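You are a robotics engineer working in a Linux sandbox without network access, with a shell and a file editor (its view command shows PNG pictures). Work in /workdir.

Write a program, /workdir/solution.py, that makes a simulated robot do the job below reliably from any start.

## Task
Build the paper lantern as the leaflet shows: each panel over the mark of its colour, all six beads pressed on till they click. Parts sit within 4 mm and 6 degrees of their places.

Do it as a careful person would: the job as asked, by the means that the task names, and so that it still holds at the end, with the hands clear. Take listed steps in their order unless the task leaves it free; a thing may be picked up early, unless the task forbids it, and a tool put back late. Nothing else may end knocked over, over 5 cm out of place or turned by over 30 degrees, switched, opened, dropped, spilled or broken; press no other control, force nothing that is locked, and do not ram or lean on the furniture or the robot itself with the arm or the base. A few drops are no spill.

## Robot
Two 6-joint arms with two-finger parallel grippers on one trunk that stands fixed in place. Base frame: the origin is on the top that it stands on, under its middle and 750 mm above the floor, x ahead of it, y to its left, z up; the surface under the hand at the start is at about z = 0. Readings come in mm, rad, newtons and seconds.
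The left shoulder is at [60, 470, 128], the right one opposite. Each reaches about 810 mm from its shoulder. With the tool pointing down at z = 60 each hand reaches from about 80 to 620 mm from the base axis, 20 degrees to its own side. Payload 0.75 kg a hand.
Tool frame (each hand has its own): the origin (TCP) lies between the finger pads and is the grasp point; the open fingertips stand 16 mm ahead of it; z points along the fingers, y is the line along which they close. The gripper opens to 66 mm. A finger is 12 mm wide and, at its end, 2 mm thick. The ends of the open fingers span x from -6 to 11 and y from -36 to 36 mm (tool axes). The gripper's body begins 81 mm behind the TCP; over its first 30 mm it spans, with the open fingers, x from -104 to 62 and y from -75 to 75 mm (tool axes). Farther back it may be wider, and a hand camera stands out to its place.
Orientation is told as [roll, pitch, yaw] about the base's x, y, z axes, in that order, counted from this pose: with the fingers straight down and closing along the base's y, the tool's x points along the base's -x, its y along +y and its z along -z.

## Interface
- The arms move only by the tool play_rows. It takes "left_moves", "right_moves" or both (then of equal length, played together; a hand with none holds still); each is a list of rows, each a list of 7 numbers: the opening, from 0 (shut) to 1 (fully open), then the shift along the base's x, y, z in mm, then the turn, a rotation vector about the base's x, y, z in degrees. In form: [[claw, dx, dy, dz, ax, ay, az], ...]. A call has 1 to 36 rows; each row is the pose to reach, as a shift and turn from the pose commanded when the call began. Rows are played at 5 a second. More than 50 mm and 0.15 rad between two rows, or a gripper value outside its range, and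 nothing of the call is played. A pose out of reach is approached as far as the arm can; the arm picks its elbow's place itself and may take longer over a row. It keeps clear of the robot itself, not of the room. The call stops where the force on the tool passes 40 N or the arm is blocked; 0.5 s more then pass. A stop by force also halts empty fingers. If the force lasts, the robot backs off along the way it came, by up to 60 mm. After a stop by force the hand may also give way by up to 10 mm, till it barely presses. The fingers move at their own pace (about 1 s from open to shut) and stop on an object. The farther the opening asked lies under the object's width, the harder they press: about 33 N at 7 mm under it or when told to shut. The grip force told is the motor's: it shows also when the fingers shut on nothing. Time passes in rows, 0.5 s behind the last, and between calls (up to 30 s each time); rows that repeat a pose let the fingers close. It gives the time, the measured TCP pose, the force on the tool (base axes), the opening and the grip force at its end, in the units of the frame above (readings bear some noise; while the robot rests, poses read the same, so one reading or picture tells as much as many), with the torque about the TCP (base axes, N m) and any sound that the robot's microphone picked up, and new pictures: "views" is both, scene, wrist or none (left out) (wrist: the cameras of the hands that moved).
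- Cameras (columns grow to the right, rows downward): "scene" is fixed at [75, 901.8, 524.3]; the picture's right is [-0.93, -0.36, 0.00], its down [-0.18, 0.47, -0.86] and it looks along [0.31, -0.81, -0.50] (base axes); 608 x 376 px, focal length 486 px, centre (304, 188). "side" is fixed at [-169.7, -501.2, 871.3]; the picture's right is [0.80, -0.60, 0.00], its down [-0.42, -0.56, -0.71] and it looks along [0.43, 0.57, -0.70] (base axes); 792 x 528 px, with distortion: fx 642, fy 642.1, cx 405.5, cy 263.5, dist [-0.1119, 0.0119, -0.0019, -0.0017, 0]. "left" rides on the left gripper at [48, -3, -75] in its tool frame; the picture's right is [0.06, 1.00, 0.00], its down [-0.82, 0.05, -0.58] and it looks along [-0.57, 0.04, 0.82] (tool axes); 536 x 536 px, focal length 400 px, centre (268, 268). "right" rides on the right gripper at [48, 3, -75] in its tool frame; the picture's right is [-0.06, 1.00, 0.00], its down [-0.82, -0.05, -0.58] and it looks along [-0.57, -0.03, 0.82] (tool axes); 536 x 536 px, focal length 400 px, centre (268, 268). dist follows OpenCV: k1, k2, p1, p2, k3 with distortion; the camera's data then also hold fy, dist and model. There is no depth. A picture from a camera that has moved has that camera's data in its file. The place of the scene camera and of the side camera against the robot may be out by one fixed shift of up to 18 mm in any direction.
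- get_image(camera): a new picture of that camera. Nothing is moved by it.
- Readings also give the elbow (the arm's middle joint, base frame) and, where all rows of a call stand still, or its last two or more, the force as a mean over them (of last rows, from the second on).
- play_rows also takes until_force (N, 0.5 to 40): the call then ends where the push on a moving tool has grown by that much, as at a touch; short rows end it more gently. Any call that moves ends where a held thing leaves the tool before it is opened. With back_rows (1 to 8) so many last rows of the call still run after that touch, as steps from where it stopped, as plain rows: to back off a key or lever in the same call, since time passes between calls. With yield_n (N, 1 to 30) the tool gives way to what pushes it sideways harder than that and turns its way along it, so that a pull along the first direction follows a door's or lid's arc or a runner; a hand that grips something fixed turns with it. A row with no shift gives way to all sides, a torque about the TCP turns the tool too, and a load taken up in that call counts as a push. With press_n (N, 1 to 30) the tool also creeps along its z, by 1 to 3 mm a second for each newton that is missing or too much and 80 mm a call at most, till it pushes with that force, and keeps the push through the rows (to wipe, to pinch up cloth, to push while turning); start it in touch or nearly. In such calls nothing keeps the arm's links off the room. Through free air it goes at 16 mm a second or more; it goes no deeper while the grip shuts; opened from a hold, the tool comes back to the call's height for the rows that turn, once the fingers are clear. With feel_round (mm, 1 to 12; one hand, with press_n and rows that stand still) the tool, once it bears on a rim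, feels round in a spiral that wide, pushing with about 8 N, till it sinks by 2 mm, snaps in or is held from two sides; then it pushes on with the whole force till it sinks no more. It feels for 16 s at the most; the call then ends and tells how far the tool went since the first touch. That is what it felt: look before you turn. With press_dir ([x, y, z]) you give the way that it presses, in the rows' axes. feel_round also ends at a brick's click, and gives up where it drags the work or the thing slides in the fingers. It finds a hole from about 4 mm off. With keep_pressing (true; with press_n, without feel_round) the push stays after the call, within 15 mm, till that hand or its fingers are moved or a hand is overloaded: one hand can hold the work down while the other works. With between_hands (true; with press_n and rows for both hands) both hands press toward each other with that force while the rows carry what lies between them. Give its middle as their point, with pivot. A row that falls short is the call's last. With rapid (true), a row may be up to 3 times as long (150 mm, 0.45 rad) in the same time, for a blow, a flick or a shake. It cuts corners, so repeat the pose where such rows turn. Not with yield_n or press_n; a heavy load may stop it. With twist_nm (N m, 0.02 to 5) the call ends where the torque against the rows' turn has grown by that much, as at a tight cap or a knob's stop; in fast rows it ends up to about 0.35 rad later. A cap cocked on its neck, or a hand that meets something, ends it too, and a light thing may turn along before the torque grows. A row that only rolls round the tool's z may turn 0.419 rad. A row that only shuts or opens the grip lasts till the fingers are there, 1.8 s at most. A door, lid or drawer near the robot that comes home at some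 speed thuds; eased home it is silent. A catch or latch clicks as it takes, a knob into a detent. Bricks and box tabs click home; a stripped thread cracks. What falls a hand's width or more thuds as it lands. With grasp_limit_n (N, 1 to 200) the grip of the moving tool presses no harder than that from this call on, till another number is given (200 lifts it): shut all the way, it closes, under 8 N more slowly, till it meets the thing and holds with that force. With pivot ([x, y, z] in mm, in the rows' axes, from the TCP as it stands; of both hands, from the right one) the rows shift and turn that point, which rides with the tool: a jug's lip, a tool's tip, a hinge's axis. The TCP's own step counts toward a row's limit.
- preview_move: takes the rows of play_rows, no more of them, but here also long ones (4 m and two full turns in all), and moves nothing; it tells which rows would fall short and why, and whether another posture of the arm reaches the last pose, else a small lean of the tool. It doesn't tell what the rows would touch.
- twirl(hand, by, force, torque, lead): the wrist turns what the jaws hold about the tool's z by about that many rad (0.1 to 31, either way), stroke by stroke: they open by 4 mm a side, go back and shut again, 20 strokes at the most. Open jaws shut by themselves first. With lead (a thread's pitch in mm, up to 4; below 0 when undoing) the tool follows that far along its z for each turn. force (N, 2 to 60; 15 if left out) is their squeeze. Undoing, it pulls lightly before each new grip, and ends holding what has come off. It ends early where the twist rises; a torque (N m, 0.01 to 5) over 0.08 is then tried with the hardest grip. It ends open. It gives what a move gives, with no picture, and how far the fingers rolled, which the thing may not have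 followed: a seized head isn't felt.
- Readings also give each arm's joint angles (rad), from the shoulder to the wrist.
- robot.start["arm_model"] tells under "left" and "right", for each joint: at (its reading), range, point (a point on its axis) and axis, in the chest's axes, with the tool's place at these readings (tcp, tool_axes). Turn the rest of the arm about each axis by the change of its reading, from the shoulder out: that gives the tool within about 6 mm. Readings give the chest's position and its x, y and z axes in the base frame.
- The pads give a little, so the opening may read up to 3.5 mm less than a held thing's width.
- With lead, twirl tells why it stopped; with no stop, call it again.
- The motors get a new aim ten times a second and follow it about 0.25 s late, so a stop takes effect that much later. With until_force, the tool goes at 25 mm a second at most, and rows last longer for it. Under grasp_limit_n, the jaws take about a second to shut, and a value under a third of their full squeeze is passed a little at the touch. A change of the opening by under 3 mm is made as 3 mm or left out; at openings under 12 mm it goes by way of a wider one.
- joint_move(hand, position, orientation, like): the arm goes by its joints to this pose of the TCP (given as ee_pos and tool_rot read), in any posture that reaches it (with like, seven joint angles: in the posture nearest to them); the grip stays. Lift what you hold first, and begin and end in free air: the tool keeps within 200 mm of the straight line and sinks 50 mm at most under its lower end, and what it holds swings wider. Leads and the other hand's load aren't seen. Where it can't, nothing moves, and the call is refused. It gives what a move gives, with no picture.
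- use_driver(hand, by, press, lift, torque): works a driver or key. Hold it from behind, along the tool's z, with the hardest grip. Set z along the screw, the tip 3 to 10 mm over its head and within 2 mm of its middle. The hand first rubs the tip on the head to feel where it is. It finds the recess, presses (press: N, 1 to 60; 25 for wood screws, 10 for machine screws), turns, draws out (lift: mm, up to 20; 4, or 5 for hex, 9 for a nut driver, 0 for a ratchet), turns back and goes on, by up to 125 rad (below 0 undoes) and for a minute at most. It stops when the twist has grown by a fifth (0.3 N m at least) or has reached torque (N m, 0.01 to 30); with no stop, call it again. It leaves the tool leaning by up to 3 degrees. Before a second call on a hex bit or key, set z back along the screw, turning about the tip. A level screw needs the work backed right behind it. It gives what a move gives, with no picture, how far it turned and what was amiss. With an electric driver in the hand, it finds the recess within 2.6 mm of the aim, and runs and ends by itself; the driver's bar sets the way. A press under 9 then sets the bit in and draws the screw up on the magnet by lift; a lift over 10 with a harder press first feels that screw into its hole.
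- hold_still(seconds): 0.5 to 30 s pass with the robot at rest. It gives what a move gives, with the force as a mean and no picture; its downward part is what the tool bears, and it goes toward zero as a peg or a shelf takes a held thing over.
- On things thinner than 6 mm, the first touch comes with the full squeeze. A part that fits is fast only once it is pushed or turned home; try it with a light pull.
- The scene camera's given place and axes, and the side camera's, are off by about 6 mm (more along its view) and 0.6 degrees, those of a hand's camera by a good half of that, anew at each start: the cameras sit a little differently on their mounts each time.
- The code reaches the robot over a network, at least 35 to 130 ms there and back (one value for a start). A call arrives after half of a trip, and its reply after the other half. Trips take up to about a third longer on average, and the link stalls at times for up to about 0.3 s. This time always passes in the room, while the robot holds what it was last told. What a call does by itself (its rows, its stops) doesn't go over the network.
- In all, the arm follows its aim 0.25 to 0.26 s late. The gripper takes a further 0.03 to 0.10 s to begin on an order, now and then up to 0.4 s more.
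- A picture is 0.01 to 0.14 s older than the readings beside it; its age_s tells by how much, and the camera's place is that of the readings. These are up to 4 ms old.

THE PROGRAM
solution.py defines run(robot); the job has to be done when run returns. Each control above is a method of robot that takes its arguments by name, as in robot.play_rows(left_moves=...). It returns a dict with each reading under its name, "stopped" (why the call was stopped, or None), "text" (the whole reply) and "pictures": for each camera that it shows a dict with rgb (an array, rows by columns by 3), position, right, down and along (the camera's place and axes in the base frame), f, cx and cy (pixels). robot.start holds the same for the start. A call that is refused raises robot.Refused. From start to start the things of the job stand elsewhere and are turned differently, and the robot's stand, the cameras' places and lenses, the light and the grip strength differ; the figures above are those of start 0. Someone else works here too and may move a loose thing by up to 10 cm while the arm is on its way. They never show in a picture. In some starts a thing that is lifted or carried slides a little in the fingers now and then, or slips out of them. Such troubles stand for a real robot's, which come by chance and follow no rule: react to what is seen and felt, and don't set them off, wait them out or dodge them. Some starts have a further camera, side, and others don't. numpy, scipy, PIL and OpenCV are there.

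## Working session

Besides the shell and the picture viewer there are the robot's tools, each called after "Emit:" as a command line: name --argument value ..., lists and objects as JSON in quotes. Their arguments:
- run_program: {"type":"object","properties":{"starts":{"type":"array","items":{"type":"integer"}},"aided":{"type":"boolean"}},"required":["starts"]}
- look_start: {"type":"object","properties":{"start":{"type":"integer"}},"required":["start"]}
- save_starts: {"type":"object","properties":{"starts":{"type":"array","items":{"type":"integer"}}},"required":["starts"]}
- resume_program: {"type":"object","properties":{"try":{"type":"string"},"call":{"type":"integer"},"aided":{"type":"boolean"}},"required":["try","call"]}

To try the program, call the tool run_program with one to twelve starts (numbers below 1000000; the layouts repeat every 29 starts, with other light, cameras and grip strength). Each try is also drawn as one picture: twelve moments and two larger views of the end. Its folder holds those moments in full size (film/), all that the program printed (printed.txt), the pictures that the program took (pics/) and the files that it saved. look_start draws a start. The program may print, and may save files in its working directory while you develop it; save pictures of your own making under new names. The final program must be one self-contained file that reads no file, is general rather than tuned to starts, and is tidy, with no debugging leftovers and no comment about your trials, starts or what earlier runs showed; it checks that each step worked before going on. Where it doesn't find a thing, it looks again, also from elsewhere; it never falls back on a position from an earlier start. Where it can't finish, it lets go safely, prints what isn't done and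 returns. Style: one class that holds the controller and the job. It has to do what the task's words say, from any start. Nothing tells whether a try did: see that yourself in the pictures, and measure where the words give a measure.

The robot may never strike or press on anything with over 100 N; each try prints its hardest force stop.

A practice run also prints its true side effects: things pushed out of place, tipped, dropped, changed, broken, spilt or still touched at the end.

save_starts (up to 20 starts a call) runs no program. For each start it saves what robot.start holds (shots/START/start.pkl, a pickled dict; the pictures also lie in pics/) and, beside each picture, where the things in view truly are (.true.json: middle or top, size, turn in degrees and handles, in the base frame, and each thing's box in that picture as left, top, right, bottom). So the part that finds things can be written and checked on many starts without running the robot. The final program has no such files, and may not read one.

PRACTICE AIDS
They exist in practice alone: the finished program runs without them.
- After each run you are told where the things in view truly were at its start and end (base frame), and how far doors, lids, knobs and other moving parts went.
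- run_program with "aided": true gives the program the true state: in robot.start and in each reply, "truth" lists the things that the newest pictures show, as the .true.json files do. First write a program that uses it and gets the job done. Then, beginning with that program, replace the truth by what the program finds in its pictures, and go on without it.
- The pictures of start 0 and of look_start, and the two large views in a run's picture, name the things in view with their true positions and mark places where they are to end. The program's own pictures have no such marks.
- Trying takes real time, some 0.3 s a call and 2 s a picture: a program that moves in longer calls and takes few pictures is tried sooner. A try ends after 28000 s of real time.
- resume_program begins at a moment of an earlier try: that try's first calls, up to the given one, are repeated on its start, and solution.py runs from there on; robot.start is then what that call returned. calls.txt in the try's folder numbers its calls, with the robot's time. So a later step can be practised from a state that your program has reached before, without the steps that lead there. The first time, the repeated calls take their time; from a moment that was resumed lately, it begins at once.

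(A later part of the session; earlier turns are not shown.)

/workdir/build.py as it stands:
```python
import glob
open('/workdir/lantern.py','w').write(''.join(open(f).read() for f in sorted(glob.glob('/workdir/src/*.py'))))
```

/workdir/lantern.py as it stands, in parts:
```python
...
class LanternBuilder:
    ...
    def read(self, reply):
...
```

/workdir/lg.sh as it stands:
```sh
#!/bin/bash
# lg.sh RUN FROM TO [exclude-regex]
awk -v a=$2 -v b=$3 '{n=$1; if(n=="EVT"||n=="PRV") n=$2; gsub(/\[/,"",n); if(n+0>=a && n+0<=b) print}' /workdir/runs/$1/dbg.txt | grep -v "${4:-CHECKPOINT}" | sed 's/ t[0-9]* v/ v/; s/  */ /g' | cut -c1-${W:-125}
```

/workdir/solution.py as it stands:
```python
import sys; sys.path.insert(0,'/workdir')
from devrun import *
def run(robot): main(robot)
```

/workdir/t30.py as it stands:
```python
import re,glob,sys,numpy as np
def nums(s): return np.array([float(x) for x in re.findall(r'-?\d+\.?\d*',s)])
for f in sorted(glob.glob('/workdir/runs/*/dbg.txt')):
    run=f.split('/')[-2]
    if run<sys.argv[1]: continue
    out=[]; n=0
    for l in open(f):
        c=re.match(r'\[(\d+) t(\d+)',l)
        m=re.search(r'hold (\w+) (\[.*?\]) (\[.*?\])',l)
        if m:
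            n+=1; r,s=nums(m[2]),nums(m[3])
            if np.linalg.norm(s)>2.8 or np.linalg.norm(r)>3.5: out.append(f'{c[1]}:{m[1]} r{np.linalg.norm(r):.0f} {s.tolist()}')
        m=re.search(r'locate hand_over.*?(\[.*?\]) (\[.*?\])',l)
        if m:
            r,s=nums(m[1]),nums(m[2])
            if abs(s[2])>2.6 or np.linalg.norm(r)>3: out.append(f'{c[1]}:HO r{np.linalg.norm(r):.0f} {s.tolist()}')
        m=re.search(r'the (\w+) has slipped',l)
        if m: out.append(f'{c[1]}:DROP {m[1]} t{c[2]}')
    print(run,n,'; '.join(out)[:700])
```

Emit:
run_program --starts '[331,360,389,353]' --aided false

```text
start 331: the program ran to its end; ended at 1612 s after 1139 calls; force stops 0; side effects: none; picture: runs/086_start331/film.png
truly, at the start (base frame, mm): lantern base middle [295.0, 192.0, 20.0], turned -88.0 degrees; bamboo post middle [470.0, 505.0, 90.0], turned -90.0 degrees; bamboo post middle [470.0, 430.0, 90.0], turned -90.0 degrees; bamboo post middle [470.0, 355.0, 90.0], turned -90.0 degrees; bamboo post middle [410.0, 505.0, 90.0], turned -90.0 degrees; bamboo post middle [410.0, 430.0, 90.0], turned -90.0 degrees; bamboo post middle [410.0, 355.0, 90.0], turned -90.0 degrees; battery candle middle [290.0, 438.0, 42.0], turned -21.0 degrees; lantern roof middle [224.0, -154.0, 30.0], turned 170.0 degrees; red lantern panel middle [481.0, -59.0, 84.0], turned -88.0 degrees; yellow lantern panel middle [435.0, -60.0, 84.0], turned -88.0 degrees; green lantern panel middle [389.0, -62.0, 84.0], turned -88.0 degrees; red lantern panel middle [438.0, -150.0, 84.0], turned -88.0 degrees; yellow lantern panel middle [392.0, -152.0, 84.0], turned -88.0 degrees; green lantern panel middle [484.0, -149.0, 84.0], turned -88.0 degrees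; gold bead middle [177.0, 513.0, 9.0], turned 95.0 degrees
truly, at the end (base frame, mm): lantern base middle [295.0, 192.0, 20.0], turned -88.0 degrees; bamboo post middle [223.0, 231.0, 90.0], turned -139.0 degrees; bamboo post middle [225.0, 149.0, 90.0], turned -138.0 degrees; bamboo post middle [297.0, 110.0, 90.0], turned -138.0 degrees; bamboo post middle [293.0, 274.0, 90.0], turned -133.0 degrees; bamboo post middle [365.0, 234.0, 90.0], turned -132.0 degrees; bamboo post middle [368.0, 152.0, 90.0], turned -119.0 degrees; battery candle middle [295.0, 191.0, 66.0], turned -58.0 degrees; lantern roof middle [295.0, 192.0, 174.0], turned -149.0 degrees; red lantern panel middle [225.0, 189.0, 100.0], turned -89.0 degrees; yellow lantern panel middle [330.0, 254.0, 100.0], turned -28.0 degrees; green lantern panel middle [332.0, 132.0, 100.0], turned 31.0 degrees; red lantern panel middle [366.0, 193.0, 100.0], turned -89.0 degrees; yellow lantern panel middle [262.0, 129.0, 100.0], turned -28.0 degrees; green lantern panel middle [258.0, 253.0, 100.0], turned 31.0 degrees; gold bead middle [293.0, 274.0, 170.0], turned 73.0 degrees
Trouble 293 out of reach
Trouble 334 stopped on the way (None)
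Trouble 705 no clear way
Trouble 708 no room to place the bead
Trouble 1010 the panel is not where it was
The lantern is built.

start 360: the program ran to its end; ended at 1600 s after 1027 calls; force stops 0; side effects: none; picture: runs/086_start360/film.png
truly, at the start (base frame, mm): lantern base middle [295.0, 192.0, 20.0], turned -88.0 degrees; bamboo post middle [470.0, 505.0, 90.0], turned -90.0 degrees; bamboo post middle [470.0, 430.0, 90.0], turned -90.0 degrees; bamboo post middle [470.0, 355.0, 90.0], turned -90.0 degrees; bamboo post middle [410.0, 505.0, 90.0], turned -90.0 degrees; bamboo post middle [410.0, 430.0, 90.0], turned -90.0 degrees; bamboo post middle [410.0, 355.0, 90.0], turned -90.0 degrees; battery candle middle [290.0, 438.0, 42.0], turned -21.0 degrees; lantern roof middle [224.0, -154.0, 30.0], turned 170.0 degrees; red lantern panel middle [481.0, -59.0, 84.0], turned -88.0 degrees; yellow lantern panel middle [435.0, -60.0, 84.0], turned -88.0 degrees; green lantern panel middle [389.0, -62.0, 84.0], turned -88.0 degrees; red lantern panel middle [438.0, -150.0, 84.0], turned -88.0 degrees; yellow lantern panel middle [392.0, -152.0, 84.0], turned -88.0 degrees; green lantern panel middle [484.0, -149.0, 84.0], turned -88.0 degrees; gold bead middle [177.0, 513.0, 9.0], turned 95.0 degrees
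truly, at the end (base frame, mm): lantern base middle [295.0, 192.0, 20.0], turned -88.0 degrees; bamboo post middle [223.0, 231.0, 90.0], turned -138.0 degrees; bamboo post middle [225.0, 149.0, 90.0], turned -138.0 degrees; bamboo post middle [297.0, 110.0, 90.0], turned -138.0 degrees; bamboo post middle [293.0, 274.0, 90.0], turned -139.0 degrees; bamboo post middle [365.0, 235.0, 90.0], turned -139.0 degrees; bamboo post middle [367.0, 153.0, 90.0], turned -119.0 degrees; battery candle middle [295.0, 191.0, 66.0], turned -80.0 degrees; lantern roof middle [295.0, 192.0, 174.0], turned -149.0 degrees; red lantern panel middle [224.0, 189.0, 100.0], turned -89.0 degrees; yellow lantern panel middle [328.0, 254.0, 100.0], turned -28.0 degrees; green lantern panel middle [332.0, 131.0, 100.0], turned 32.0 degrees; red lantern panel middle [365.0, 194.0, 100.0], turned -89.0 degrees; yellow lantern panel middle [262.0, 130.0, 100.0], turned -28.0 degrees; green lantern panel middle [259.0, 253.0, 100.0], turned 31.0 degrees; gold bead middle [225.0, 149.0, 170.0], turned 101.0 degrees
Trouble 281 out of reach
The lantern is built.

start 389: the program ran to its end; ended at 1493 s after 987 calls; force stops 0; side effects: none; picture: runs/086_start389/film.png
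truly, at the start (base frame, mm): lantern base middle [295.0, 192.0, 20.0], turned -88.0 degrees; bamboo post middle [470.0, 505.0, 90.0], turned -90.0 degrees; bamboo post middle [470.0, 430.0, 90.0], turned -90.0 degrees; bamboo post middle [470.0, 355.0, 90.0], turned -90.0 degrees; bamboo post middle [410.0, 505.0, 90.0], turned -90.0 degrees; bamboo post middle [410.0, 430.0, 90.0], turned -90.0 degrees; bamboo post middle [410.0, 355.0, 90.0], turned -90.0 degrees; battery candle middle [290.0, 438.0, 42.0], turned -21.0 degrees; lantern roof middle [224.0, -154.0, 30.0], turned 170.0 degrees; red lantern panel middle [481.0, -59.0, 84.0], turned -88.0 degrees; yellow lantern panel middle [435.0, -60.0, 84.0], turned -88.0 degrees; green lantern panel middle [389.0, -62.0, 84.0], turned -88.0 degrees; red lantern panel middle [438.0, -150.0, 84.0], turned -88.0 degrees; yellow lantern panel middle [392.0, -152.0, 84.0], turned -88.0 degrees; green lantern panel middle [484.0, -149.0, 84.0], turned -88.0 degrees; gold bead middle [177.0, 513.0, 9.0], turned 95.0 degrees
truly, at the end (base frame, mm): lantern base middle [295.0, 192.0, 20.0], turned -88.0 degrees; bamboo post middle [223.0, 231.0, 90.0], turned -139.0 degrees; bamboo post middle [225.0, 149.0, 90.0], turned -139.0 degrees; bamboo post middle [297.0, 110.0, 90.0], turned -138.0 degrees; bamboo post middle [293.0, 274.0, 90.0], turned -138.0 degrees; bamboo post middle [365.0, 235.0, 90.0], turned -133.0 degrees; bamboo post middle [367.0, 153.0, 90.0], turned -118.0 degrees; battery candle middle [295.0, 192.0, 66.0], turned -65.0 degrees; lantern roof middle [295.0, 192.0, 174.0], turned -149.0 degrees; red lantern panel middle [224.0, 190.0, 100.0], turned -88.0 degrees; yellow lantern panel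 middle [330.0, 254.0, 100.0], turned -29.0 degrees; green lantern panel middle [332.0, 132.0, 100.0], turned 31.0 degrees; red lantern panel middle [366.0, 193.0, 100.0], turned -88.0 degrees; yellow lantern panel middle [261.0, 129.0, 100.0], turned -28.0 degrees; green lantern panel middle [258.0, 254.0, 100.0], turned 31.0 degrees; gold bead middle [224.0, 150.0, 170.0], turned 22.0 degrees
Trouble 290 out of reach
The lantern is built.

start 353: the program ran to its end; ended at 1487 s after 920 calls; force stops 0; side effects: none; picture: runs/086_start353/film.png
truly, at the start (base frame, mm): lantern base middle [293.0, 174.0, 20.0], turned -90.0 degrees; bamboo post middle [469.0, 503.0, 90.0], turned -90.0 degrees; bamboo post middle [469.0, 428.0, 90.0], turned -90.0 degrees; bamboo post middle [468.0, 353.0, 90.0], turned -90.0 degrees; bamboo post middle [409.0, 503.0, 90.0], turned -90.0 degrees; bamboo post middle [409.0, 428.0, 90.0], turned -90.0 degrees; bamboo post middle [408.0, 353.0, 90.0], turned -90.0 degrees; battery candle middle [201.0, 425.0, 42.0], turned -18.0 degrees; lantern roof middle [226.0, -87.0, 30.0], turned -18.0 degrees; red lantern panel middle [463.0, -56.0, 84.0], turned -92.0 degrees; yellow lantern panel middle [417.0, -55.0, 84.0], turned -92.0 degrees; green lantern panel middle [371.0, -54.0, 84.0], turned -92.0 degrees; red lantern panel middle [414.0, -145.0, 84.0], turned -92.0 degrees; yellow lantern panel middle [368.0, -144.0, 84.0], turned -92.0 degrees; green lantern panel middle [460.0, -146.0, 84.0], turned -92.0 degrees; gold bead middle [242.0, 502.0, 18.0], turned 59.0 degrees
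truly, at the end (base frame, mm): lantern base middle [293.0, 174.0, 20.0], turned -90.0 degrees; bamboo post middle [222.0, 216.0, 90.0], turned -147.0 degrees; bamboo post middle [221.0, 134.0, 90.0], turned -161.0 degrees; bamboo post middle [292.0, 93.0, 90.0], turned -152.0 degrees; bamboo post middle [294.0, 257.0, 90.0], turned -140.0 degrees; bamboo post middle [364.0, 214.0, 90.0], turned -120.0 degrees; bamboo post middle [363.0, 133.0, 90.0], turned -120.0 degrees; battery candle middle [293.0, 174.0, 66.0], turned 146.0 degrees; lantern roof middle [292.0, 175.0, 174.0], turned 29.0 degrees; red lantern panel middle [222.0, 175.0, 100.0], turned -91.0 degrees; yellow lantern panel middle [329.0, 236.0, 100.0], turned -30.0 degrees; green lantern panel middle [328.0, 113.0, 100.0], turned 29.0 degrees; red lantern panel middle [364.0, 174.0, 100.0], turned -91.0 degrees; yellow lantern panel middle [257.0, 114.0, 100.0], turned -30.0 degrees; green lantern panel middle [258.0, 237.0, 100.0], turned 29.0 degrees; gold bead middle [364.0, 214.0, 170.0], turned 6.0 degrees
The lantern is built.
```

```bash
cd /workdir && W=170 ./lg.sh 086_start331 560 780 | grep -v ^PRV | cut -c1-190 | head -90
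```

```text
[668 v108] plan left bead [179. 516. 10.] score -10.1 lean 141 cpu 53.9
[672 v109] locate take bead 1 share 0.54 good 35 [ 0.1 -0.1 -0. ] [-0.3 -0.3 -0.1]
[674 v109] settle 0.97 in 2
[675 v109] slide lag [-0.2 0.9 0.4] [1.0, -0.4, 3.6] open 26.5
[676 v109] grip left 0 -> 17.6 33.1
[705 v109] TROUBLE no clear way travel:1067 < go:1073 < set_down:1758 < rearrange:1799 < take_upright:1809 < set_bead:1904 < build:2147
[708 v109] TROUBLE no room to place the bead put:1658 < set_bead:1906 < build:2147
[718 v110] locate check_hold bead 1 share 0.53 good 21 [ 4.8 4.7 -0.2] [ 1. -2.1 -4.9]
[718 v110] hold bead [-0.1 6.7 0.1] [-1.1 -0.4 3.9] open 17.3 z -1.6
[720 v110] settle 0.66 in 2
[721 v110] slide lag [-0.5 -0.5 0.5] [1.0, 0.6, 2.4] open 17.3
[722 v110] grip left 27.0 -> 27.3 0.1
[737 v116] fit board 6 share 0.68 good 189 [-0. -0. 0.] [-0.4 -0. -0. ]
[743 v119] identify bead True [395.5 543.4 7.5] tilt 0
[743 v119] plan left bead [396. 543. 7.] score -2.2 lean 0 cpu 5.1
[745 v120] locate take bead 1 share 0.77 good 45 [-0.4 -0.6 -0. ] [-0.2 -0.4 -0.2]
[747 v120] settle 0.35 in 2
[748 v120] slide lag [0.2 0.7 1.6] [1.0, 1.7, 1.9] open 27.3
[749 v120] grip left 0 -> 16.5 33.3
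[752 v121] fit roof 1 share 0.54 good 34 [ 0. -0. -0.1] [-1.4 1.2 -0.2]
[752 v121] locate check_hold bead 1 share 0.79 good 28 [3.7 2.6 0.2] [-1.4 0.4 0.7]
[752 v121] hold bead [ 0.1 4.5 -0. ] [ 0.9 -0.8 -0.6] open 16.5 z 21.1
[754 v121] settle 0.57 in 2
[755 v121] slide lag [ 0.2 -2.6 7.3] [1.0, -4.0, 12.8] open 16.5
[757 v122] fit roof 1 share 0.48 good 24 [-0. -0. 0.1] [ 0.1 0.2 -0.1]
[757 v122] locate check_hold bead 1 share 0.68 good 24 [0. 0.2 0. ] [-0.1 -0.5 -0.4]
[757 v122] hold bead [ 0.2 0.1 -0. ] [-0.1 0. 0.3] open 16.5 z 21.3
[759 v122] settle 0.37 in 2
[760 v122] slide lag [-1.6 -0.5 -0.6] [-0.7, -1.3, 1.8] open 16.5
[761 v122] slide lag [ 1.3 -1.2 2.8] [1.3, -2.1, 9.1] open 16.5
EVT 762 869.0 None ['heard: snap']
[763 v122] push 14 load [-3.3 -1.5 -1.7] [-1. 0. 16.] after [-2.2 -1.4 -1.5] open 16.5
[765 v122] grip left 24 -> 23.5 0.0
[766 v122] push 12 load [-1.9 -0.2 -0.2] [ 0. -1. 17.] after [-2.6 -0.1 -3.3] open 23.5
[767 v122] grip left 30 -> 29.7 0.1
[768 v123] fit bead 1 share 0.57 good 35 [-0. -0. -0.] [-1.1 0.4 0.1]
[770 v124] fit bead 1 share 0.58 good 35 [-0. -0. -0.] [-1.3 0.5 0.2]
[770 v124] fit bead 1 share 0.07 good 4 [0.4 0.2 0.1] [-2.5 2.1 11.4]
[772 v125] locate verify bead 1 share 0.71 good 42 [-0. 0.2 0. ] [-1.3 0.3 0.9]
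[778 v128] identify bead True [326.8 360.2 15.4] tilt 85
```

```bash
cd /workdir && grep -h -E "TROUBLE|EVT.*(thud|force|pop)" runs/086_start*/dbg.txt | cut -c1-220; python3 t30.py 086 2>&1 | tail -20
```

```text
[293 t474 v73] TROUBLE out of reach slide:1079 < release:1688 < leave:1696 < set_bead:1908 < build:2147
[334 t522 v82] TROUBLE stopped on the way (None) travel:1070 < take:1579 < take_upright:1808 < set_bead:1904 < build:2147
[705 t771 v109] TROUBLE no clear way travel:1067 < go:1073 < set_down:1758 < rearrange:1799 < take_upright:1809 < set_bead:1904 < build:2147
[708 t782 v109] TROUBLE no room to place the bead put:1658 < set_bead:1906 < build:2147
[1010 t1320 v168] TROUBLE the panel is not where it was take:1584 < take_panel:1995 < set_panel:1951 < build:2147
[281 t470 v71] TROUBLE out of reach settle:1087 < lower:1643 < put:1665 < set_bead:1906 < build:2147
[290 t468 v73] TROUBLE out of reach slide:1079 < release:1688 < leave:1696 < set_bead:1908 < build:2147
086_start331 23 78:post r1 [-1.7, -0.7, -2.2]; 369:bead r4 [0.3, -0.7, -0.9]; 718:bead r7 [-1.1, -0.4, 3.9]; 752:bead r5 [0.9, -0.8, -0.6]; 797:bead r6 [0.5, -0.7, -0.9]; 874:bead r1 [1.1, -0.8, -3.5]; 923:panel r1 [3.0, -0.5, -1.9]
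086_start353 23 556:bead r5 [-0.1, 0.3, 0.1]; 587:bead r4 [-0.5, 0.2, 0.3]; 606:bead r2 [1.8, 0.3, -2.4]; 673:bead r2 [1.6, 0.1, -2.3]
086_start360 23 281:bead r5 [0.4, 0.2, 1.0]; 622:bead r5 [-0.9, 0.6, 4.5]; 645:bead r4 [1.4, 0.3, 0.2]; 705:bead r5 [1.1, -0.0, -1.8]; 764:bead r5 [0.9, 0.1, -1.0]; 797:HO r3 [-3.4, -8.4, -2.3]; 838:HO r2 [-4.1, -1.5, -4.0]; 853:panel r4 [0.2, -0.2, 1.7]; 917:HO r3 [-4.5, -4.2, -3.4]; 954:HO r5 [-2.5, -11.8, -0.9]
086_start389 22 764:HO r2 [-2.5, -2.4, -6.6]; 778:panel r1 [2.0, -1.5, -1.5]; 800:HO r3 [-2.0, -7.3, -3.1]; 877:HO r4 [-3.0, -10.3, -2.4]; 893:panel r4 [0.5, -1.1, 1.1]
```

```bash
cd /workdir && python3 build.py && cp lantern.py final_v4.py && cp lantern.py solution.py && python3 -c "import ast;ast.parse(open('solution.py').read())" && head -3 solution.py
```

```text
"""Builds the paper lantern: posts, candle, roof, beads, then the red, yellow and green panels."""
import functools
import itertools
```

Emit:
run_program --starts '[400,401,402,403,404,405,406,407,408,409,410,411]' --aided false

```text
start 400: the program ran to its end; ended at 1359 s after 745 calls; force stops 0; side effects: none; picture: runs/087_start400/film.png
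truly, at the start (base frame, mm): lantern base middle [271.0, 240.0, 20.0], turned -99.0 degrees; bamboo post middle [470.0, 555.0, 90.0], turned -90.0 degrees; bamboo post middle [470.0, 480.0, 90.0], turned -90.0 degrees; bamboo post middle [470.0, 405.0, 90.0], turned -90.0 degrees; bamboo post middle [410.0, 555.0, 90.0], turned -90.0 degrees; bamboo post middle [410.0, 480.0, 90.0], turned -90.0 degrees; bamboo post middle [410.0, 405.0, 90.0], turned -90.0 degrees; battery candle middle [201.0, 615.0, 34.0], turned 85.0 degrees; lantern roof middle [233.0, -39.0, 30.0], turned 0.0 degrees; red lantern panel middle [475.0, -13.0, 84.0], turned -86.0 degrees; yellow lantern panel middle [429.0, -17.0, 84.0], turned -86.0 degrees; green lantern panel middle [383.0, -20.0, 84.0], turned -86.0 degrees; red lantern panel middle [436.0, -106.0, 84.0], turned -86.0 degrees; yellow lantern panel middle [390.0, -110.0, 84.0], turned -86.0 degrees; green lantern panel middle [482.0, -103.0, 84.0], turned -86.0 degrees; gold bead middle [287.0, 463.0, 18.0], turned -155.0 degrees
truly, at the end (base frame, mm): lantern base middle [271.0, 240.0, 20.0], turned -99.0 degrees; bamboo post middle [206.0, 292.0, 90.0], turned -152.0 degrees; bamboo post middle [194.0, 211.0, 90.0], turned -162.0 degrees; bamboo post middle [258.0, 160.0, 90.0], turned -147.0 degrees; bamboo post middle [283.0, 322.0, 90.0], turned -149.0 degrees; bamboo post middle [347.0, 270.0, 90.0], turned -129.0 degrees; bamboo post middle [334.0, 190.0, 90.0], turned -129.0 degrees; battery candle middle [271.0, 240.0, 66.0], turned -37.0 degrees; lantern roof middle [270.0, 241.0, 174.0], turned 21.0 degrees; red lantern panel middle [201.0, 251.0, 100.0], turned -99.0 degrees; yellow lantern panel middle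 [314.0, 296.0, 100.0], turned -37.0 degrees; green lantern panel middle [297.0, 175.0, 100.0], turned 21.0 degrees; red lantern panel middle [341.0, 231.0, 100.0], turned -99.0 degrees; yellow lantern panel middle [226.0, 185.0, 100.0], turned -38.0 degrees; green lantern panel middle [244.0, 307.0, 100.0], turned 21.0 degrees; gold bead middle [347.0, 270.0, 170.0], turned 175.0 degrees
At 925 s: no clear way
The lantern is built.

start 401: the program ran to its end; ended at 1303 s after 687 calls; force stops 0; side effects: none; picture: runs/087_start401/film.png
truly, at the start (base frame, mm): lantern base middle [293.0, 169.0, 20.0], turned -88.0 degrees; bamboo post middle [450.0, 505.0, 90.0], turned -91.0 degrees; bamboo post middle [449.0, 430.0, 90.0], turned -91.0 degrees; bamboo post middle [449.0, 355.0, 90.0], turned -91.0 degrees; bamboo post middle [390.0, 505.0, 90.0], turned -91.0 degrees; bamboo post middle [389.0, 430.0, 90.0], turned -91.0 degrees; bamboo post middle [389.0, 355.0, 90.0], turned -91.0 degrees; battery candle middle [220.0, 334.0, 42.0], turned 78.0 degrees; lantern roof middle [201.0, -132.0, 30.0], turned -155.0 degrees; red lantern panel middle [489.0, -35.0, 84.0], turned -90.0 degrees; yellow lantern panel middle [443.0, -35.0, 84.0], turned -90.0 degrees; green lantern panel middle [397.0, -35.0, 84.0], turned -90.0 degrees; red lantern panel middle [443.0, -125.0, 84.0], turned -90.0 degrees; yellow lantern panel middle [397.0, -125.0, 84.0], turned -90.0 degrees; green lantern panel middle [489.0, -125.0, 84.0], turned -90.0 degrees; gold bead middle [270.0, 390.0, 18.0], turned -45.0 degrees
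truly, at the end (base frame, mm): lantern base middle [293.0, 169.0, 20.0], turned -88.0 degrees; bamboo post middle [220.0, 207.0, 90.0], turned -157.0 degrees; bamboo post middle [224.0, 126.0, 90.0], turned -156.0 degrees; bamboo post middle [296.0, 87.0, 90.0], turned -138.0 degrees; bamboo post middle [290.0, 251.0, 90.0], turned -118.0 degrees; bamboo post middle [362.0, 213.0, 90.0], turned -118.0 degrees; bamboo post middle [365.0, 131.0, 90.0], turned -118.0 degrees; battery candle middle [294.0, 169.0, 66.0], turned 71.0 degrees; lantern roof middle [293.0, 169.0, 174.0], turned -148.0 degrees; red lantern panel middle [222.0, 166.0, 100.0], turned -88.0 degrees; yellow lantern panel middle [326.0, 232.0, 100.0], turned -28.0 degrees; green lantern panel middle [330.0, 110.0, 100.0], turned 32.0 degrees; red lantern panel middle [363.0, 172.0, 100.0], turned -88.0 degrees; yellow lantern panel middle [260.0, 106.0, 100.0], turned -27.0 degrees; green lantern panel middle [254.0, 229.0, 100.0], turned 32.0 degrees; gold bead middle [364.0, 131.0, 170.0], turned -65.0 degrees
The lantern is built.

start 402: the program ran to its end; ended at 1418 s after 756 calls; force stops 0; side effects: none; picture: runs/087_start402/film.png
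truly, at the start (base frame, mm): lantern base middle [225.0, 229.0, 20.0], turned -168.0 degrees; bamboo post middle [470.0, 555.0, 90.0], turned -90.0 degrees; bamboo post middle [470.0, 480.0, 90.0], turned -90.0 degrees; bamboo post middle [470.0, 405.0, 90.0], turned -90.0 degrees; bamboo post middle [410.0, 555.0, 90.0], turned -90.0 degrees; bamboo post middle [410.0, 480.0, 90.0], turned -90.0 degrees; bamboo post middle [410.0, 405.0, 90.0], turned -90.0 degrees; battery candle middle [254.0, 614.0, 37.0], turned 103.0 degrees; lantern roof middle [225.0, -105.0, 30.0], turned 31.0 degrees; red lantern panel middle [462.0, 1.0, 84.0], turned -84.0 degrees; yellow lantern panel middle [416.0, -3.0, 84.0], turned -84.0 degrees; green lantern panel middle [370.0, -8.0, 84.0], turned -84.0 degrees; red lantern panel middle [425.0, -93.0, 84.0], turned -84.0 degrees; yellow lantern panel middle [379.0, -97.0, 84.0], turned -84.0 degrees; green lantern panel middle [471.0, -88.0, 84.0], turned -84.0 degrees; gold bead middle [312.0, 615.0, 10.0], turned -71.0 degrees
truly, at the end (base frame, mm): lantern base middle [225.0, 228.0, 20.0], turned -168.0 degrees; bamboo post middle [170.0, 289.0, 90.0], turned -157.0 degrees; bamboo post middle [145.0, 211.0, 90.0], turned -160.0 degrees; bamboo post middle [200.0, 151.0, 90.0], turned -158.0 degrees; bamboo post middle [250.0, 307.0, 90.0], turned -138.0 degrees; bamboo post middle [305.0, 246.0, 90.0], turned -138.0 degrees; bamboo post middle [280.0, 168.0, 90.0], turned -117.0 degrees; battery candle middle [226.0, 228.0, 66.0], turned -17.0 degrees; lantern roof middle [225.0, 229.0, 174.0], turned 72.0 degrees; red lantern panel middle [210.0, 298.0, 100.0], turned 12.0 degrees; yellow lantern panel middle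 [158.0, 251.0, 100.0], turned -107.0 degrees; green lantern panel middle [172.0, 182.0, 100.0], turned -48.0 degrees; red lantern panel middle [240.0, 159.0, 100.0], turned 11.0 degrees; yellow lantern panel middle [293.0, 207.0, 100.0], turned -107.0 degrees; green lantern panel middle [277.0, 277.0, 100.0], turned -48.0 degrees; gold bead middle [170.0, 289.0, 170.0], turned -166.0 degrees
At 461 s: the bead is not where it was
At 999 s: no clear way
The lantern is built.

start 403: the program ran to its end; ended at 1464 s after 758 calls; force stops 0; side effects: none; picture: runs/087_start403/film.png
truly, at the start (base frame, mm): lantern base middle [301.0, 185.0, 20.0], turned -94.0 degrees; bamboo post middle [470.0, 505.0, 90.0], turned -90.0 degrees; bamboo post middle [470.0, 430.0, 90.0], turned -90.0 degrees; bamboo post middle [470.0, 355.0, 90.0], turned -90.0 degrees; bamboo post middle [410.0, 505.0, 90.0], turned -90.0 degrees; bamboo post middle [410.0, 430.0, 90.0], turned -90.0 degrees; bamboo post middle [410.0, 355.0, 90.0], turned -90.0 degrees; battery candle middle [219.0, 511.0, 42.0], turned 3.0 degrees; lantern roof middle [194.0, -111.0, 30.0], turned -129.0 degrees; red lantern panel middle [470.0, -48.0, 84.0], turned -85.0 degrees; yellow lantern panel middle [424.0, -52.0, 84.0], turned -85.0 degrees; green lantern panel middle [378.0, -56.0, 84.0], turned -85.0 degrees; red lantern panel middle [432.0, -142.0, 84.0], turned -85.0 degrees; yellow lantern panel middle [386.0, -146.0, 84.0], turned -85.0 degrees; green lantern panel middle [477.0, -138.0, 84.0], turned -85.0 degrees; gold bead middle [203.0, 346.0, 18.0], turned 167.0 degrees
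truly, at the end (base frame, mm): lantern base middle [301.0, 185.0, 20.0], turned -94.0 degrees; bamboo post middle [233.0, 231.0, 90.0], turned -144.0 degrees; bamboo post middle [227.0, 149.0, 90.0], turned -145.0 degrees; bamboo post middle [295.0, 103.0, 90.0], turned -146.0 degrees; bamboo post middle [307.0, 267.0, 90.0], turned -124.0 degrees; bamboo post middle [375.0, 221.0, 90.0], turned -123.0 degrees; bamboo post middle [369.0, 139.0, 90.0], turned -124.0 degrees; battery candle middle [301.0, 184.0, 66.0], turned 28.0 degrees; lantern roof middle [301.0, 185.0, 174.0], turned -94.0 degrees; red lantern panel middle [231.0, 191.0, 100.0], turned -94.0 degrees; yellow lantern panel middle [340.0, 243.0, 100.0], turned -34.0 degrees; green lantern panel middle [333.0, 122.0, 100.0], turned 26.0 degrees; red lantern panel middle [372.0, 180.0, 100.0], turned -95.0 degrees; yellow lantern panel middle [261.0, 127.0, 100.0], turned -33.0 degrees; green lantern panel middle [269.0, 249.0, 100.0], turned 26.0 degrees; gold bead middle [369.0, 138.0, 170.0], turned 123.0 degrees
At 1306 s: no room to take the panel
The lantern is built.

start 404: the program ran to its end; ended at 1452 s after 835 calls; force stops 0; side effects: none; picture: runs/087_start404/film.png
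truly, at the start (base frame, mm): lantern base middle [230.0, 154.0, 20.0], turned 5.0 degrees; bamboo post middle [470.0, 505.0, 90.0], turned -90.0 degrees; bamboo post middle [470.0, 430.0, 90.0], turned -90.0 degrees; bamboo post middle [470.0, 355.0, 90.0], turned -90.0 degrees; bamboo post middle [410.0, 505.0, 90.0], turned -90.0 degrees; bamboo post middle [410.0, 430.0, 90.0], turned -90.0 degrees; bamboo post middle [410.0, 355.0, 90.0], turned -90.0 degrees; battery candle middle [285.0, 389.0, 42.0], turned 155.0 degrees; lantern roof middle [225.0, -170.0, 30.0], turned 20.0 degrees; red lantern panel middle [480.0, -57.0, 84.0], turned -92.0 degrees; yellow lantern panel middle [434.0, -56.0, 84.0], turned -92.0 degrees; green lantern panel middle [388.0, -54.0, 84.0], turned -92.0 degrees; red lantern panel middle [431.0, -146.0, 84.0], turned -92.0 degrees; yellow lantern panel middle [385.0, -144.0, 84.0], turned -92.0 degrees; green lantern panel middle [477.0, -147.0, 84.0], turned -92.0 degrees; gold bead middle [424.0, 553.0, 9.0], turned 12.0 degrees
truly, at the end (base frame, mm): lantern base middle [230.0, 154.0, 20.0], turned 5.0 degrees; bamboo post middle [183.0, 221.0, 90.0], turned -145.0 degrees; bamboo post middle [147.0, 147.0, 90.0], turned -166.0 degrees; bamboo post middle [194.0, 80.0, 90.0], turned -146.0 degrees; bamboo post middle [265.0, 228.0, 90.0], turned -145.0 degrees; bamboo post middle [311.0, 160.0, 90.0], turned -147.0 degrees; bamboo post middle [276.0, 86.0, 90.0], turned -135.0 degrees; battery candle middle [229.0, 153.0, 66.0], turned 100.0 degrees; lantern roof middle [229.0, 154.0, 174.0], turned 5.0 degrees; red lantern panel middle [223.0, 225.0, 100.0], turned 4.0 degrees; yellow lantern panel middle [164.0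, 184.0, 100.0], turned -116.0 degrees; green lantern panel middle [171.0, 114.0, 100.0], turned -55.0 degrees; red lantern panel middle [234.0, 83.0, 100.0], turned 4.0 degrees; yellow lantern panel middle [293.0, 123.0, 100.0], turned -115.0 degrees; green lantern panel middle [288.0, 195.0, 100.0], turned -55.0 degrees; gold bead middle [264.0, 228.0, 170.0], turned -134.0 degrees
The lantern is built.

start 405: the program ran to its end; ended at 1321 s after 699 calls; force stops 0; side effects: none; picture: runs/087_start405/film.png
truly, at the start (base frame, mm): lantern base middle [276.0, 177.0, 20.0], turned -75.0 degrees; bamboo post middle [470.0, 505.0, 90.0], turned -90.0 degrees; bamboo post middle [470.0, 430.0, 90.0], turned -90.0 degrees; bamboo post middle [470.0, 355.0, 90.0], turned -90.0 degrees; bamboo post middle [410.0, 505.0, 90.0], turned -90.0 degrees; bamboo post middle [410.0, 430.0, 90.0], turned -90.0 degrees; bamboo post middle [410.0, 355.0, 90.0], turned -90.0 degrees; battery candle middle [265.0, 447.0, 42.0], turned 20.0 degrees; lantern roof middle [275.0, -108.0, 30.0], turned -91.0 degrees; red lantern panel middle [480.0, -66.0, 84.0], turned -91.0 degrees; yellow lantern panel middle [434.0, -66.0, 84.0], turned -91.0 degrees; green lantern panel middle [388.0, -65.0, 84.0], turned -91.0 degrees; red lantern panel middle [433.0, -156.0, 84.0], turned -91.0 degrees; yellow lantern panel middle [387.0, -155.0, 84.0], turned -91.0 degrees; green lantern panel middle [479.0, -156.0, 84.0], turned -91.0 degrees; gold bead middle [279.0, 330.0, 18.0], turned 153.0 degrees
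truly, at the end (base frame, mm): lantern base middle [276.0, 177.0, 20.0], turned -74.0 degrees; bamboo post middle [254.0, 257.0, 90.0], turned -132.0 degrees; bamboo post middle [333.0, 236.0, 90.0], turned -133.0 degrees; bamboo post middle [355.0, 157.0, 90.0], turned -132.0 degrees; bamboo post middle [196.0, 199.0, 90.0], turned -145.0 degrees; bamboo post middle [218.0, 119.0, 90.0], turned -144.0 degrees; bamboo post middle [298.0, 99.0, 90.0], turned -131.0 degrees; battery candle middle [276.0, 177.0, 66.0], turned -32.0 degrees; lantern roof middle [276.0, 178.0, 174.0], turned -75.0 degrees; red lantern panel middle [207.0, 159.0, 100.0], turned -74.0 degrees; yellow lantern panel middle [293.0, 248.0, 100.0], turned -14.0 degrees; green lantern panel middle [327.0, 129.0, 100.0], turned -134.0 degrees; red lantern panel middle [344.0, 197.0, 100.0], turned -75.0 degrees; yellow lantern panel middle [258.0, 110.0, 100.0], turned -14.0 degrees; green lantern panel middle [225.0, 229.0, 100.0], turned -135.0 degrees; gold bead middle [298.0, 100.0, 170.0], turned 53.0 degrees
The lantern is built.

start 406: the program ran to its end; ended at 1581 s after 933 calls; force stops 0; side effects: none; picture: runs/087_start406/film.png
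truly, at the start (base frame, mm): lantern base middle [234.0, 203.0, 20.0], turned -173.0 degrees; bamboo post middle [470.0, 505.0, 90.0], turned -90.0 degrees; bamboo post middle [470.0, 430.0, 90.0], turned -90.0 degrees; bamboo post middle [470.0, 355.0, 90.0], turned -90.0 degrees; bamboo post middle [410.0, 505.0, 90.0], turned -90.0 degrees; bamboo post middle [410.0, 430.0, 90.0], turned -90.0 degrees; bamboo post middle [410.0, 355.0, 90.0], turned -90.0 degrees; battery candle middle [300.0, 439.0, 42.0], turned -79.0 degrees; lantern roof middle [239.0, -147.0, 30.0], turned 104.0 degrees; red lantern panel middle [468.0, -69.0, 84.0], turned -90.0 degrees; yellow lantern panel middle [422.0, -69.0, 84.0], turned -90.0 degrees; green lantern panel middle [376.0, -69.0, 84.0], turned -90.0 degrees; red lantern panel middle [422.0, -159.0, 84.0], turned -90.0 degrees; yellow lantern panel middle [376.0, -159.0, 84.0], turned -90.0 degrees; green lantern panel middle [468.0, -159.0, 84.0], turned -90.0 degrees; gold bead middle [358.0, 330.0, 18.0], turned 153.0 degrees
truly, at the end (base frame, mm): lantern base middle [234.0, 203.0, 20.0], turned -173.0 degrees; bamboo post middle [186.0, 268.0, 90.0], turned -143.0 degrees; bamboo post middle [153.0, 193.0, 90.0], turned -163.0 degrees; bamboo post middle [202.0, 128.0, 90.0], turned -164.0 degrees; bamboo post middle [267.0, 278.0, 90.0], turned -125.0 degrees; bamboo post middle [316.0, 212.0, 90.0], turned -118.0 degrees; bamboo post middle [283.0, 137.0, 90.0], turned -125.0 degrees; battery candle middle [235.0, 203.0, 66.0], turned -125.0 degrees; lantern roof middle [235.0, 203.0, 174.0], turned 127.0 degrees; red lantern panel middle [226.0, 273.0, 100.0], turned 6.0 degrees; yellow lantern panel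 middle [169.0, 230.0, 100.0], turned -113.0 degrees; green lantern panel middle [178.0, 161.0, 100.0], turned -53.0 degrees; red lantern panel middle [243.0, 133.0, 100.0], turned 7.0 degrees; yellow lantern panel middle [300.0, 175.0, 100.0], turned -113.0 degrees; green lantern panel middle [290.0, 246.0, 100.0], turned -53.0 degrees; gold bead middle [284.0, 137.0, 170.0], turned 107.0 degrees
At 584 s: the bead is not where it was
The lantern is built.

start 407: the program ran to its end; ended at 1460 s after 1022 calls; force stops 0; side effects: none; picture: runs/087_start407/film.png
truly, at the start (base frame, mm): lantern base middle [231.0, 127.0, 20.0], turned 178.0 degrees; bamboo post middle [470.0, 505.0, 90.0], turned -90.0 degrees; bamboo post middle [470.0, 430.0, 90.0], turned -90.0 degrees; bamboo post middle [470.0, 355.0, 90.0], turned -90.0 degrees; bamboo post middle [410.0, 505.0, 90.0], turned -90.0 degrees; bamboo post middle [410.0, 430.0, 90.0], turned -90.0 degrees; bamboo post middle [410.0, 355.0, 90.0], turned -90.0 degrees; battery candle middle [333.0, 561.0, 37.0], turned -122.0 degrees; lantern roof middle [191.0, -90.0, 30.0], turned 175.0 degrees; red lantern panel middle [478.0, -76.0, 84.0], turned -95.0 degrees; yellow lantern panel middle [432.0, -72.0, 84.0], turned -95.0 degrees; green lantern panel middle [387.0, -68.0, 84.0], turned -95.0 degrees; red lantern panel middle [425.0, -162.0, 84.0], turned -95.0 degrees; yellow lantern panel middle [379.0, -158.0, 84.0], turned -95.0 degrees; green lantern panel middle [471.0, -166.0, 84.0], turned -95.0 degrees; gold bead middle [248.0, 447.0, 18.0], turned -172.0 degrees
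truly, at the end (base frame, mm): lantern base middle [231.0, 127.0, 20.0], turned 178.0 degrees; bamboo post middle [193.0, 199.0, 90.0], turned -153.0 degrees; bamboo post middle [149.0, 129.0, 90.0], turned -172.0 degrees; bamboo post middle [188.0, 56.0, 90.0], turned -171.0 degrees; bamboo post middle [275.0, 196.0, 90.0], turned -134.0 degrees; bamboo post middle [313.0, 124.0, 90.0], turned -131.0 degrees; bamboo post middle [270.0, 54.0, 90.0], turned -132.0 degrees; battery candle middle [231.0, 126.0, 66.0], turned 88.0 degrees; lantern roof middle [231.0, 126.0, 174.0], turned 178.0 degrees; red lantern panel middle [234.0, 197.0, 100.0], turned -2.0 degrees; yellow lantern panel middle [171.0, 163.0, 100.0], turned -121.0 degrees; green lantern panel middle [169.0, 93.0, 100.0], turned -62.0 degrees; red lantern panel middle [229.0, 55.0, 100.0], turned -2.0 degrees; yellow lantern panel middle [292.0, 88.0, 100.0], turned -121.0 degrees; green lantern panel middle [294.0, 160.0, 100.0], turned -61.0 degrees; gold bead middle [313.0, 124.0, 170.0], turned 159.0 degrees
At 610 s: the bead is not where it was
The lantern is built.

start 408: the program ran to its end; ended at 1392 s after 743 calls; force stops 0; side effects: none; picture: runs/087_start408/film.png
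truly, at the start (base frame, mm): lantern base middle [285.0, 129.0, 20.0], turned -83.0 degrees; bamboo post middle [470.0, 455.0, 90.0], turned -90.0 degrees; bamboo post middle [470.0, 380.0, 90.0], turned -90.0 degrees; bamboo post middle [470.0, 305.0, 90.0], turned -90.0 degrees; bamboo post middle [410.0, 455.0, 90.0], turned -90.0 degrees; bamboo post middle [410.0, 380.0, 90.0], turned -90.0 degrees; bamboo post middle [410.0, 305.0, 90.0], turned -90.0 degrees; battery candle middle [215.0, 424.0, 42.0], turned 81.0 degrees; lantern roof middle [184.0, -151.0, 30.0], turned -151.0 degrees; red lantern panel middle [469.0, -110.0, 84.0], turned -87.0 degrees; yellow lantern panel middle [423.0, -113.0, 84.0], turned -87.0 degrees; green lantern panel middle [377.0, -115.0, 84.0], turned -87.0 degrees; red lantern panel middle [429.0, -202.0, 84.0], turned -87.0 degrees; yellow lantern panel middle [383.0, -205.0, 84.0], turned -87.0 degrees; green lantern panel middle [475.0, -200.0, 84.0], turned -87.0 degrees; gold bead middle [272.0, 344.0, 18.0], turned -105.0 degrees
truly, at the end (base frame, mm): lantern base middle [285.0, 129.0, 20.0], turned -83.0 degrees; bamboo post middle [276.0, 210.0, 90.0], turned -140.0 degrees; bamboo post middle [352.0, 177.0, 90.0], turned -133.0 degrees; bamboo post middle [361.0, 96.0, 90.0], turned -145.0 degrees; bamboo post middle [210.0, 161.0, 90.0], turned -154.0 degrees; bamboo post middle [220.0, 80.0, 90.0], turned -152.0 degrees; bamboo post middle [295.0, 47.0, 90.0], turned -147.0 degrees; battery candle middle [285.0, 128.0, 66.0], turned -53.0 degrees; lantern roof middle [285.0, 129.0, 174.0], turned -144.0 degrees; red lantern panel middle [215.0, 121.0, 100.0], turned -83.0 degrees; yellow lantern panel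 middle [314.0, 194.0, 100.0], turned -23.0 degrees; green lantern panel middle [329.0, 72.0, 100.0], turned -143.0 degrees; red lantern panel middle [356.0, 136.0, 100.0], turned -84.0 degrees; yellow lantern panel middle [257.0, 64.0, 100.0], turned -23.0 degrees; green lantern panel middle [243.0, 186.0, 100.0], turned -144.0 degrees; gold bead middle [361.0, 97.0, 170.0], turned -131.0 degrees
The lantern is built.

start 409: the program ran to its end; ended at 1432 s after 753 calls; force stops 0; side effects: none; picture: runs/087_start409/film.png
truly, at the start (base frame, mm): lantern base middle [267.0, 190.0, 20.0], turned 92.0 degrees; bamboo post middle [470.0, 505.0, 90.0], turned -90.0 degrees; bamboo post middle [470.0, 430.0, 90.0], turned -90.0 degrees; bamboo post middle [470.0, 355.0, 90.0], turned -90.0 degrees; bamboo post middle [410.0, 505.0, 90.0], turned -90.0 degrees; bamboo post middle [410.0, 430.0, 90.0], turned -90.0 degrees; bamboo post middle [410.0, 355.0, 90.0], turned -90.0 degrees; battery candle middle [193.0, 343.0, 42.0], turned 91.0 degrees; lantern roof middle [268.0, -157.0, 30.0], turned 97.0 degrees; red lantern panel middle [484.0, -42.0, 84.0], turned -91.0 degrees; yellow lantern panel middle [438.0, -41.0, 84.0], turned -91.0 degrees; green lantern panel middle [392.0, -41.0, 84.0], turned -91.0 degrees; red lantern panel middle [437.0, -131.0, 84.0], turned -91.0 degrees; yellow lantern panel middle [391.0, -131.0, 84.0], turned -91.0 degrees; green lantern panel middle [483.0, -132.0, 84.0], turned -91.0 degrees; gold bead middle [348.0, 391.0, 18.0], turned 128.0 degrees
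truly, at the end (base frame, mm): lantern base middle [267.0, 190.0, 20.0], turned 92.0 degrees; bamboo post middle [195.0, 229.0, 90.0], turned -138.0 degrees; bamboo post middle [197.0, 147.0, 90.0], turned -159.0 degrees; bamboo post middle [269.0, 108.0, 90.0], turned -137.0 degrees; bamboo post middle [264.0, 272.0, 90.0], turned -138.0 degrees; bamboo post middle [336.0, 234.0, 90.0], turned -138.0 degrees; bamboo post middle [339.0, 151.0, 90.0], turned -119.0 degrees; battery candle middle [266.0, 190.0, 66.0], turned 114.0 degrees; lantern roof middle [267.0, 190.0, 174.0], turned 92.0 degrees; red lantern panel middle [196.0, 188.0, 100.0], turned -89.0 degrees; yellow lantern panel middle [301.0, 253.0, 100.0], turned -28.0 degrees; green lantern panel middle [305.0, 131.0, 100.0], turned 32.0 degrees; red lantern panel middle [337.0, 192.0, 100.0], turned -88.0 degrees; yellow lantern panel middle [233.0, 128.0, 100.0], turned -28.0 degrees; green lantern panel middle [229.0, 251.0, 100.0], turned 32.0 degrees; gold bead middle [339.0, 150.0, 170.0], turned 88.0 degrees
At 279 s: the candle is not where it was
The lantern is built.

start 410: the program ran to its end; ended at 1588 s after 1034 calls; force stops 0; side effects: none; picture: runs/087_start410/film.png
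truly, at the start (base frame, mm): lantern base middle [221.0, 70.0, 20.0], turned 11.0 degrees; bamboo post middle [470.0, 455.0, 90.0], turned -90.0 degrees; bamboo post middle [470.0, 380.0, 90.0], turned -90.0 degrees; bamboo post middle [470.0, 305.0, 90.0], turned -90.0 degrees; bamboo post middle [410.0, 455.0, 90.0], turned -90.0 degrees; bamboo post middle [410.0, 380.0, 90.0], turned -90.0 degrees; bamboo post middle [410.0, 305.0, 90.0], turned -90.0 degrees; battery candle middle [210.0, 282.0, 42.0], turned -98.0 degrees; lantern roof middle [253.0, -251.0, 30.0], turned 85.0 degrees; red lantern panel middle [469.0, -122.0, 84.0], turned -89.0 degrees; yellow lantern panel middle [423.0, -122.0, 84.0], turned -89.0 degrees; green lantern panel middle [377.0, -123.0, 84.0], turned -89.0 degrees; red lantern panel middle [424.0, -212.0, 84.0], turned -89.0 degrees; yellow lantern panel middle [378.0, -213.0, 84.0], turned -89.0 degrees; green lantern panel middle [470.0, -212.0, 84.0], turned -89.0 degrees; gold bead middle [362.0, 474.0, 18.0], turned -166.0 degrees
truly, at the end (base frame, mm): lantern base middle [221.0, 70.0, 20.0], turned 11.0 degrees; bamboo post middle [167.0, 132.0, 90.0], turned -159.0 degrees; bamboo post middle [140.0, 55.0, 90.0], turned -159.0 degrees; bamboo post middle [194.0, -7.0, 90.0], turned -159.0 degrees; bamboo post middle [248.0, 148.0, 90.0], turned -151.0 degrees; bamboo post middle [301.0, 85.0, 90.0], turned -137.0 degrees; bamboo post middle [275.0, 8.0, 90.0], turned -139.0 degrees; battery candle middle [220.0, 70.0, 66.0], turned -119.0 degrees; lantern roof middle [220.0, 70.0, 174.0], turned -109.0 degrees; red lantern panel middle [208.0, 140.0, 100.0], turned 10.0 degrees; yellow lantern panel middle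 [153.0, 94.0, 100.0], turned -109.0 degrees; green lantern panel middle [166.0, 24.0, 100.0], turned -49.0 degrees; red lantern panel middle [235.0, 0.0, 100.0], turned 11.0 degrees; yellow lantern panel middle [287.0, 47.0, 100.0], turned -109.0 degrees; green lantern panel middle [274.0, 117.0, 100.0], turned -49.0 degrees; gold bead middle [167.0, 132.0, 170.0], turned 120.0 degrees
At 1462 s: the panel is not where it was
At 1512 s: no clear way
The lantern is built.

start 411: the program ran to its end; ended at 1602 s after 1376 calls; force stops 0; side effects: none; picture: runs/087_start411/film.png
truly, at the start (base frame, mm): lantern base middle [293.0, 174.0, 20.0], turned -90.0 degrees; bamboo post middle [469.0, 503.0, 90.0], turned -90.0 degrees; bamboo post middle [469.0, 428.0, 90.0], turned -90.0 degrees; bamboo post middle [468.0, 353.0, 90.0], turned -90.0 degrees; bamboo post middle [409.0, 503.0, 90.0], turned -90.0 degrees; bamboo post middle [409.0, 428.0, 90.0], turned -90.0 degrees; bamboo post middle [408.0, 353.0, 90.0], turned -90.0 degrees; battery candle middle [201.0, 425.0, 42.0], turned -18.0 degrees; lantern roof middle [226.0, -87.0, 30.0], turned -18.0 degrees; red lantern panel middle [463.0, -56.0, 84.0], turned -92.0 degrees; yellow lantern panel middle [417.0, -55.0, 84.0], turned -92.0 degrees; green lantern panel middle [371.0, -54.0, 84.0], turned -92.0 degrees; red lantern panel middle [414.0, -145.0, 84.0], turned -92.0 degrees; yellow lantern panel middle [368.0, -144.0, 84.0], turned -92.0 degrees; green lantern panel middle [460.0, -146.0, 84.0], turned -92.0 degrees; gold bead middle [242.0, 502.0, 18.0], turned 59.0 degrees
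truly, at the end (base frame, mm): lantern base middle [293.0, 174.0, 20.0], turned -90.0 degrees; bamboo post middle [222.0, 216.0, 90.0], turned -161.0 degrees; bamboo post middle [221.0, 134.0, 90.0], turned -160.0 degrees; bamboo post middle [292.0, 92.0, 90.0], turned -153.0 degrees; bamboo post middle [293.0, 256.0, 90.0], turned -141.0 degrees; bamboo post middle [364.0, 214.0, 90.0], turned -121.0 degrees; bamboo post middle [363.0, 133.0, 90.0], turned -121.0 degrees; battery candle middle [293.0, 174.0, 66.0], turned 156.0 degrees; lantern roof middle [292.0, 174.0, 174.0], turned 29.0 degrees; red lantern panel middle [222.0, 174.0, 100.0], turned -91.0 degrees; yellow lantern panel middle [329.0, 235.0, 100.0], turned -30.0 degrees; green lantern panel middle [327.0, 112.0, 100.0], turned 30.0 degrees; red lantern panel middle [363.0, 173.0, 100.0], turned -92.0 degrees; yellow lantern panel middle [257.0, 112.0, 100.0], turned -30.0 degrees; green lantern panel middle [257.0, 236.0, 100.0], turned 29.0 degrees; gold bead middle [365.0, 214.0, 170.0], turned 13.0 degrees
At 702 s: no clear way
At 713 s: no room to place the bead
The lantern is built.
```

```bash
cd /workdir && python3 - <<'EOF'
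import cv2,glob,numpy as np,json,os
ims=[]
for n in range(400,412):
    d=f'runs/087_start{n}'
    f=sorted(glob.glob(d+'/film/*.png'))[-1]
    im=cv2.imread(f)
    if n==400: print(im.shape,f)
    h,w=im.shape[:2]
    c=im[int(h*.12):int(h*.8),int(w*.36):int(w*.78)]
    c=cv2.resize(c,(400,400),interpolation=cv2.INTER_CUBIC); cv2.putText(c,str(n),(5,25),0,.8,(0,255,255),2); ims.append(c)
cv2.imwrite('v/end087.png',np.vstack([np.hstack(ims[i:i+4]) for i in range(0,12,4)]))
ims=[]
for n in range(400,412):
    d=f'runs/087_start{n}'
    fs=[f for k,f in sorted((int(os.path.basename(f).split('_')[0]),f) for f in glob.glob(d+'/pics/*_right.png'))]
    c=cv2.resize(cv2.imread(fs[-1]),(400,400),interpolation=cv2.INTER_AREA); cv2.putText(c,str(n),(5,25),0,.8,(0,255,255),2); ims.append(c)
cv2.imwrite('v/last087.png',np.vstack([np.hstack(ims[i:i+4]) for i in range(0,12,4)]))
EOF
```

```text
(400, 640, 3) runs/087_start400/film/11_1359s.png
```

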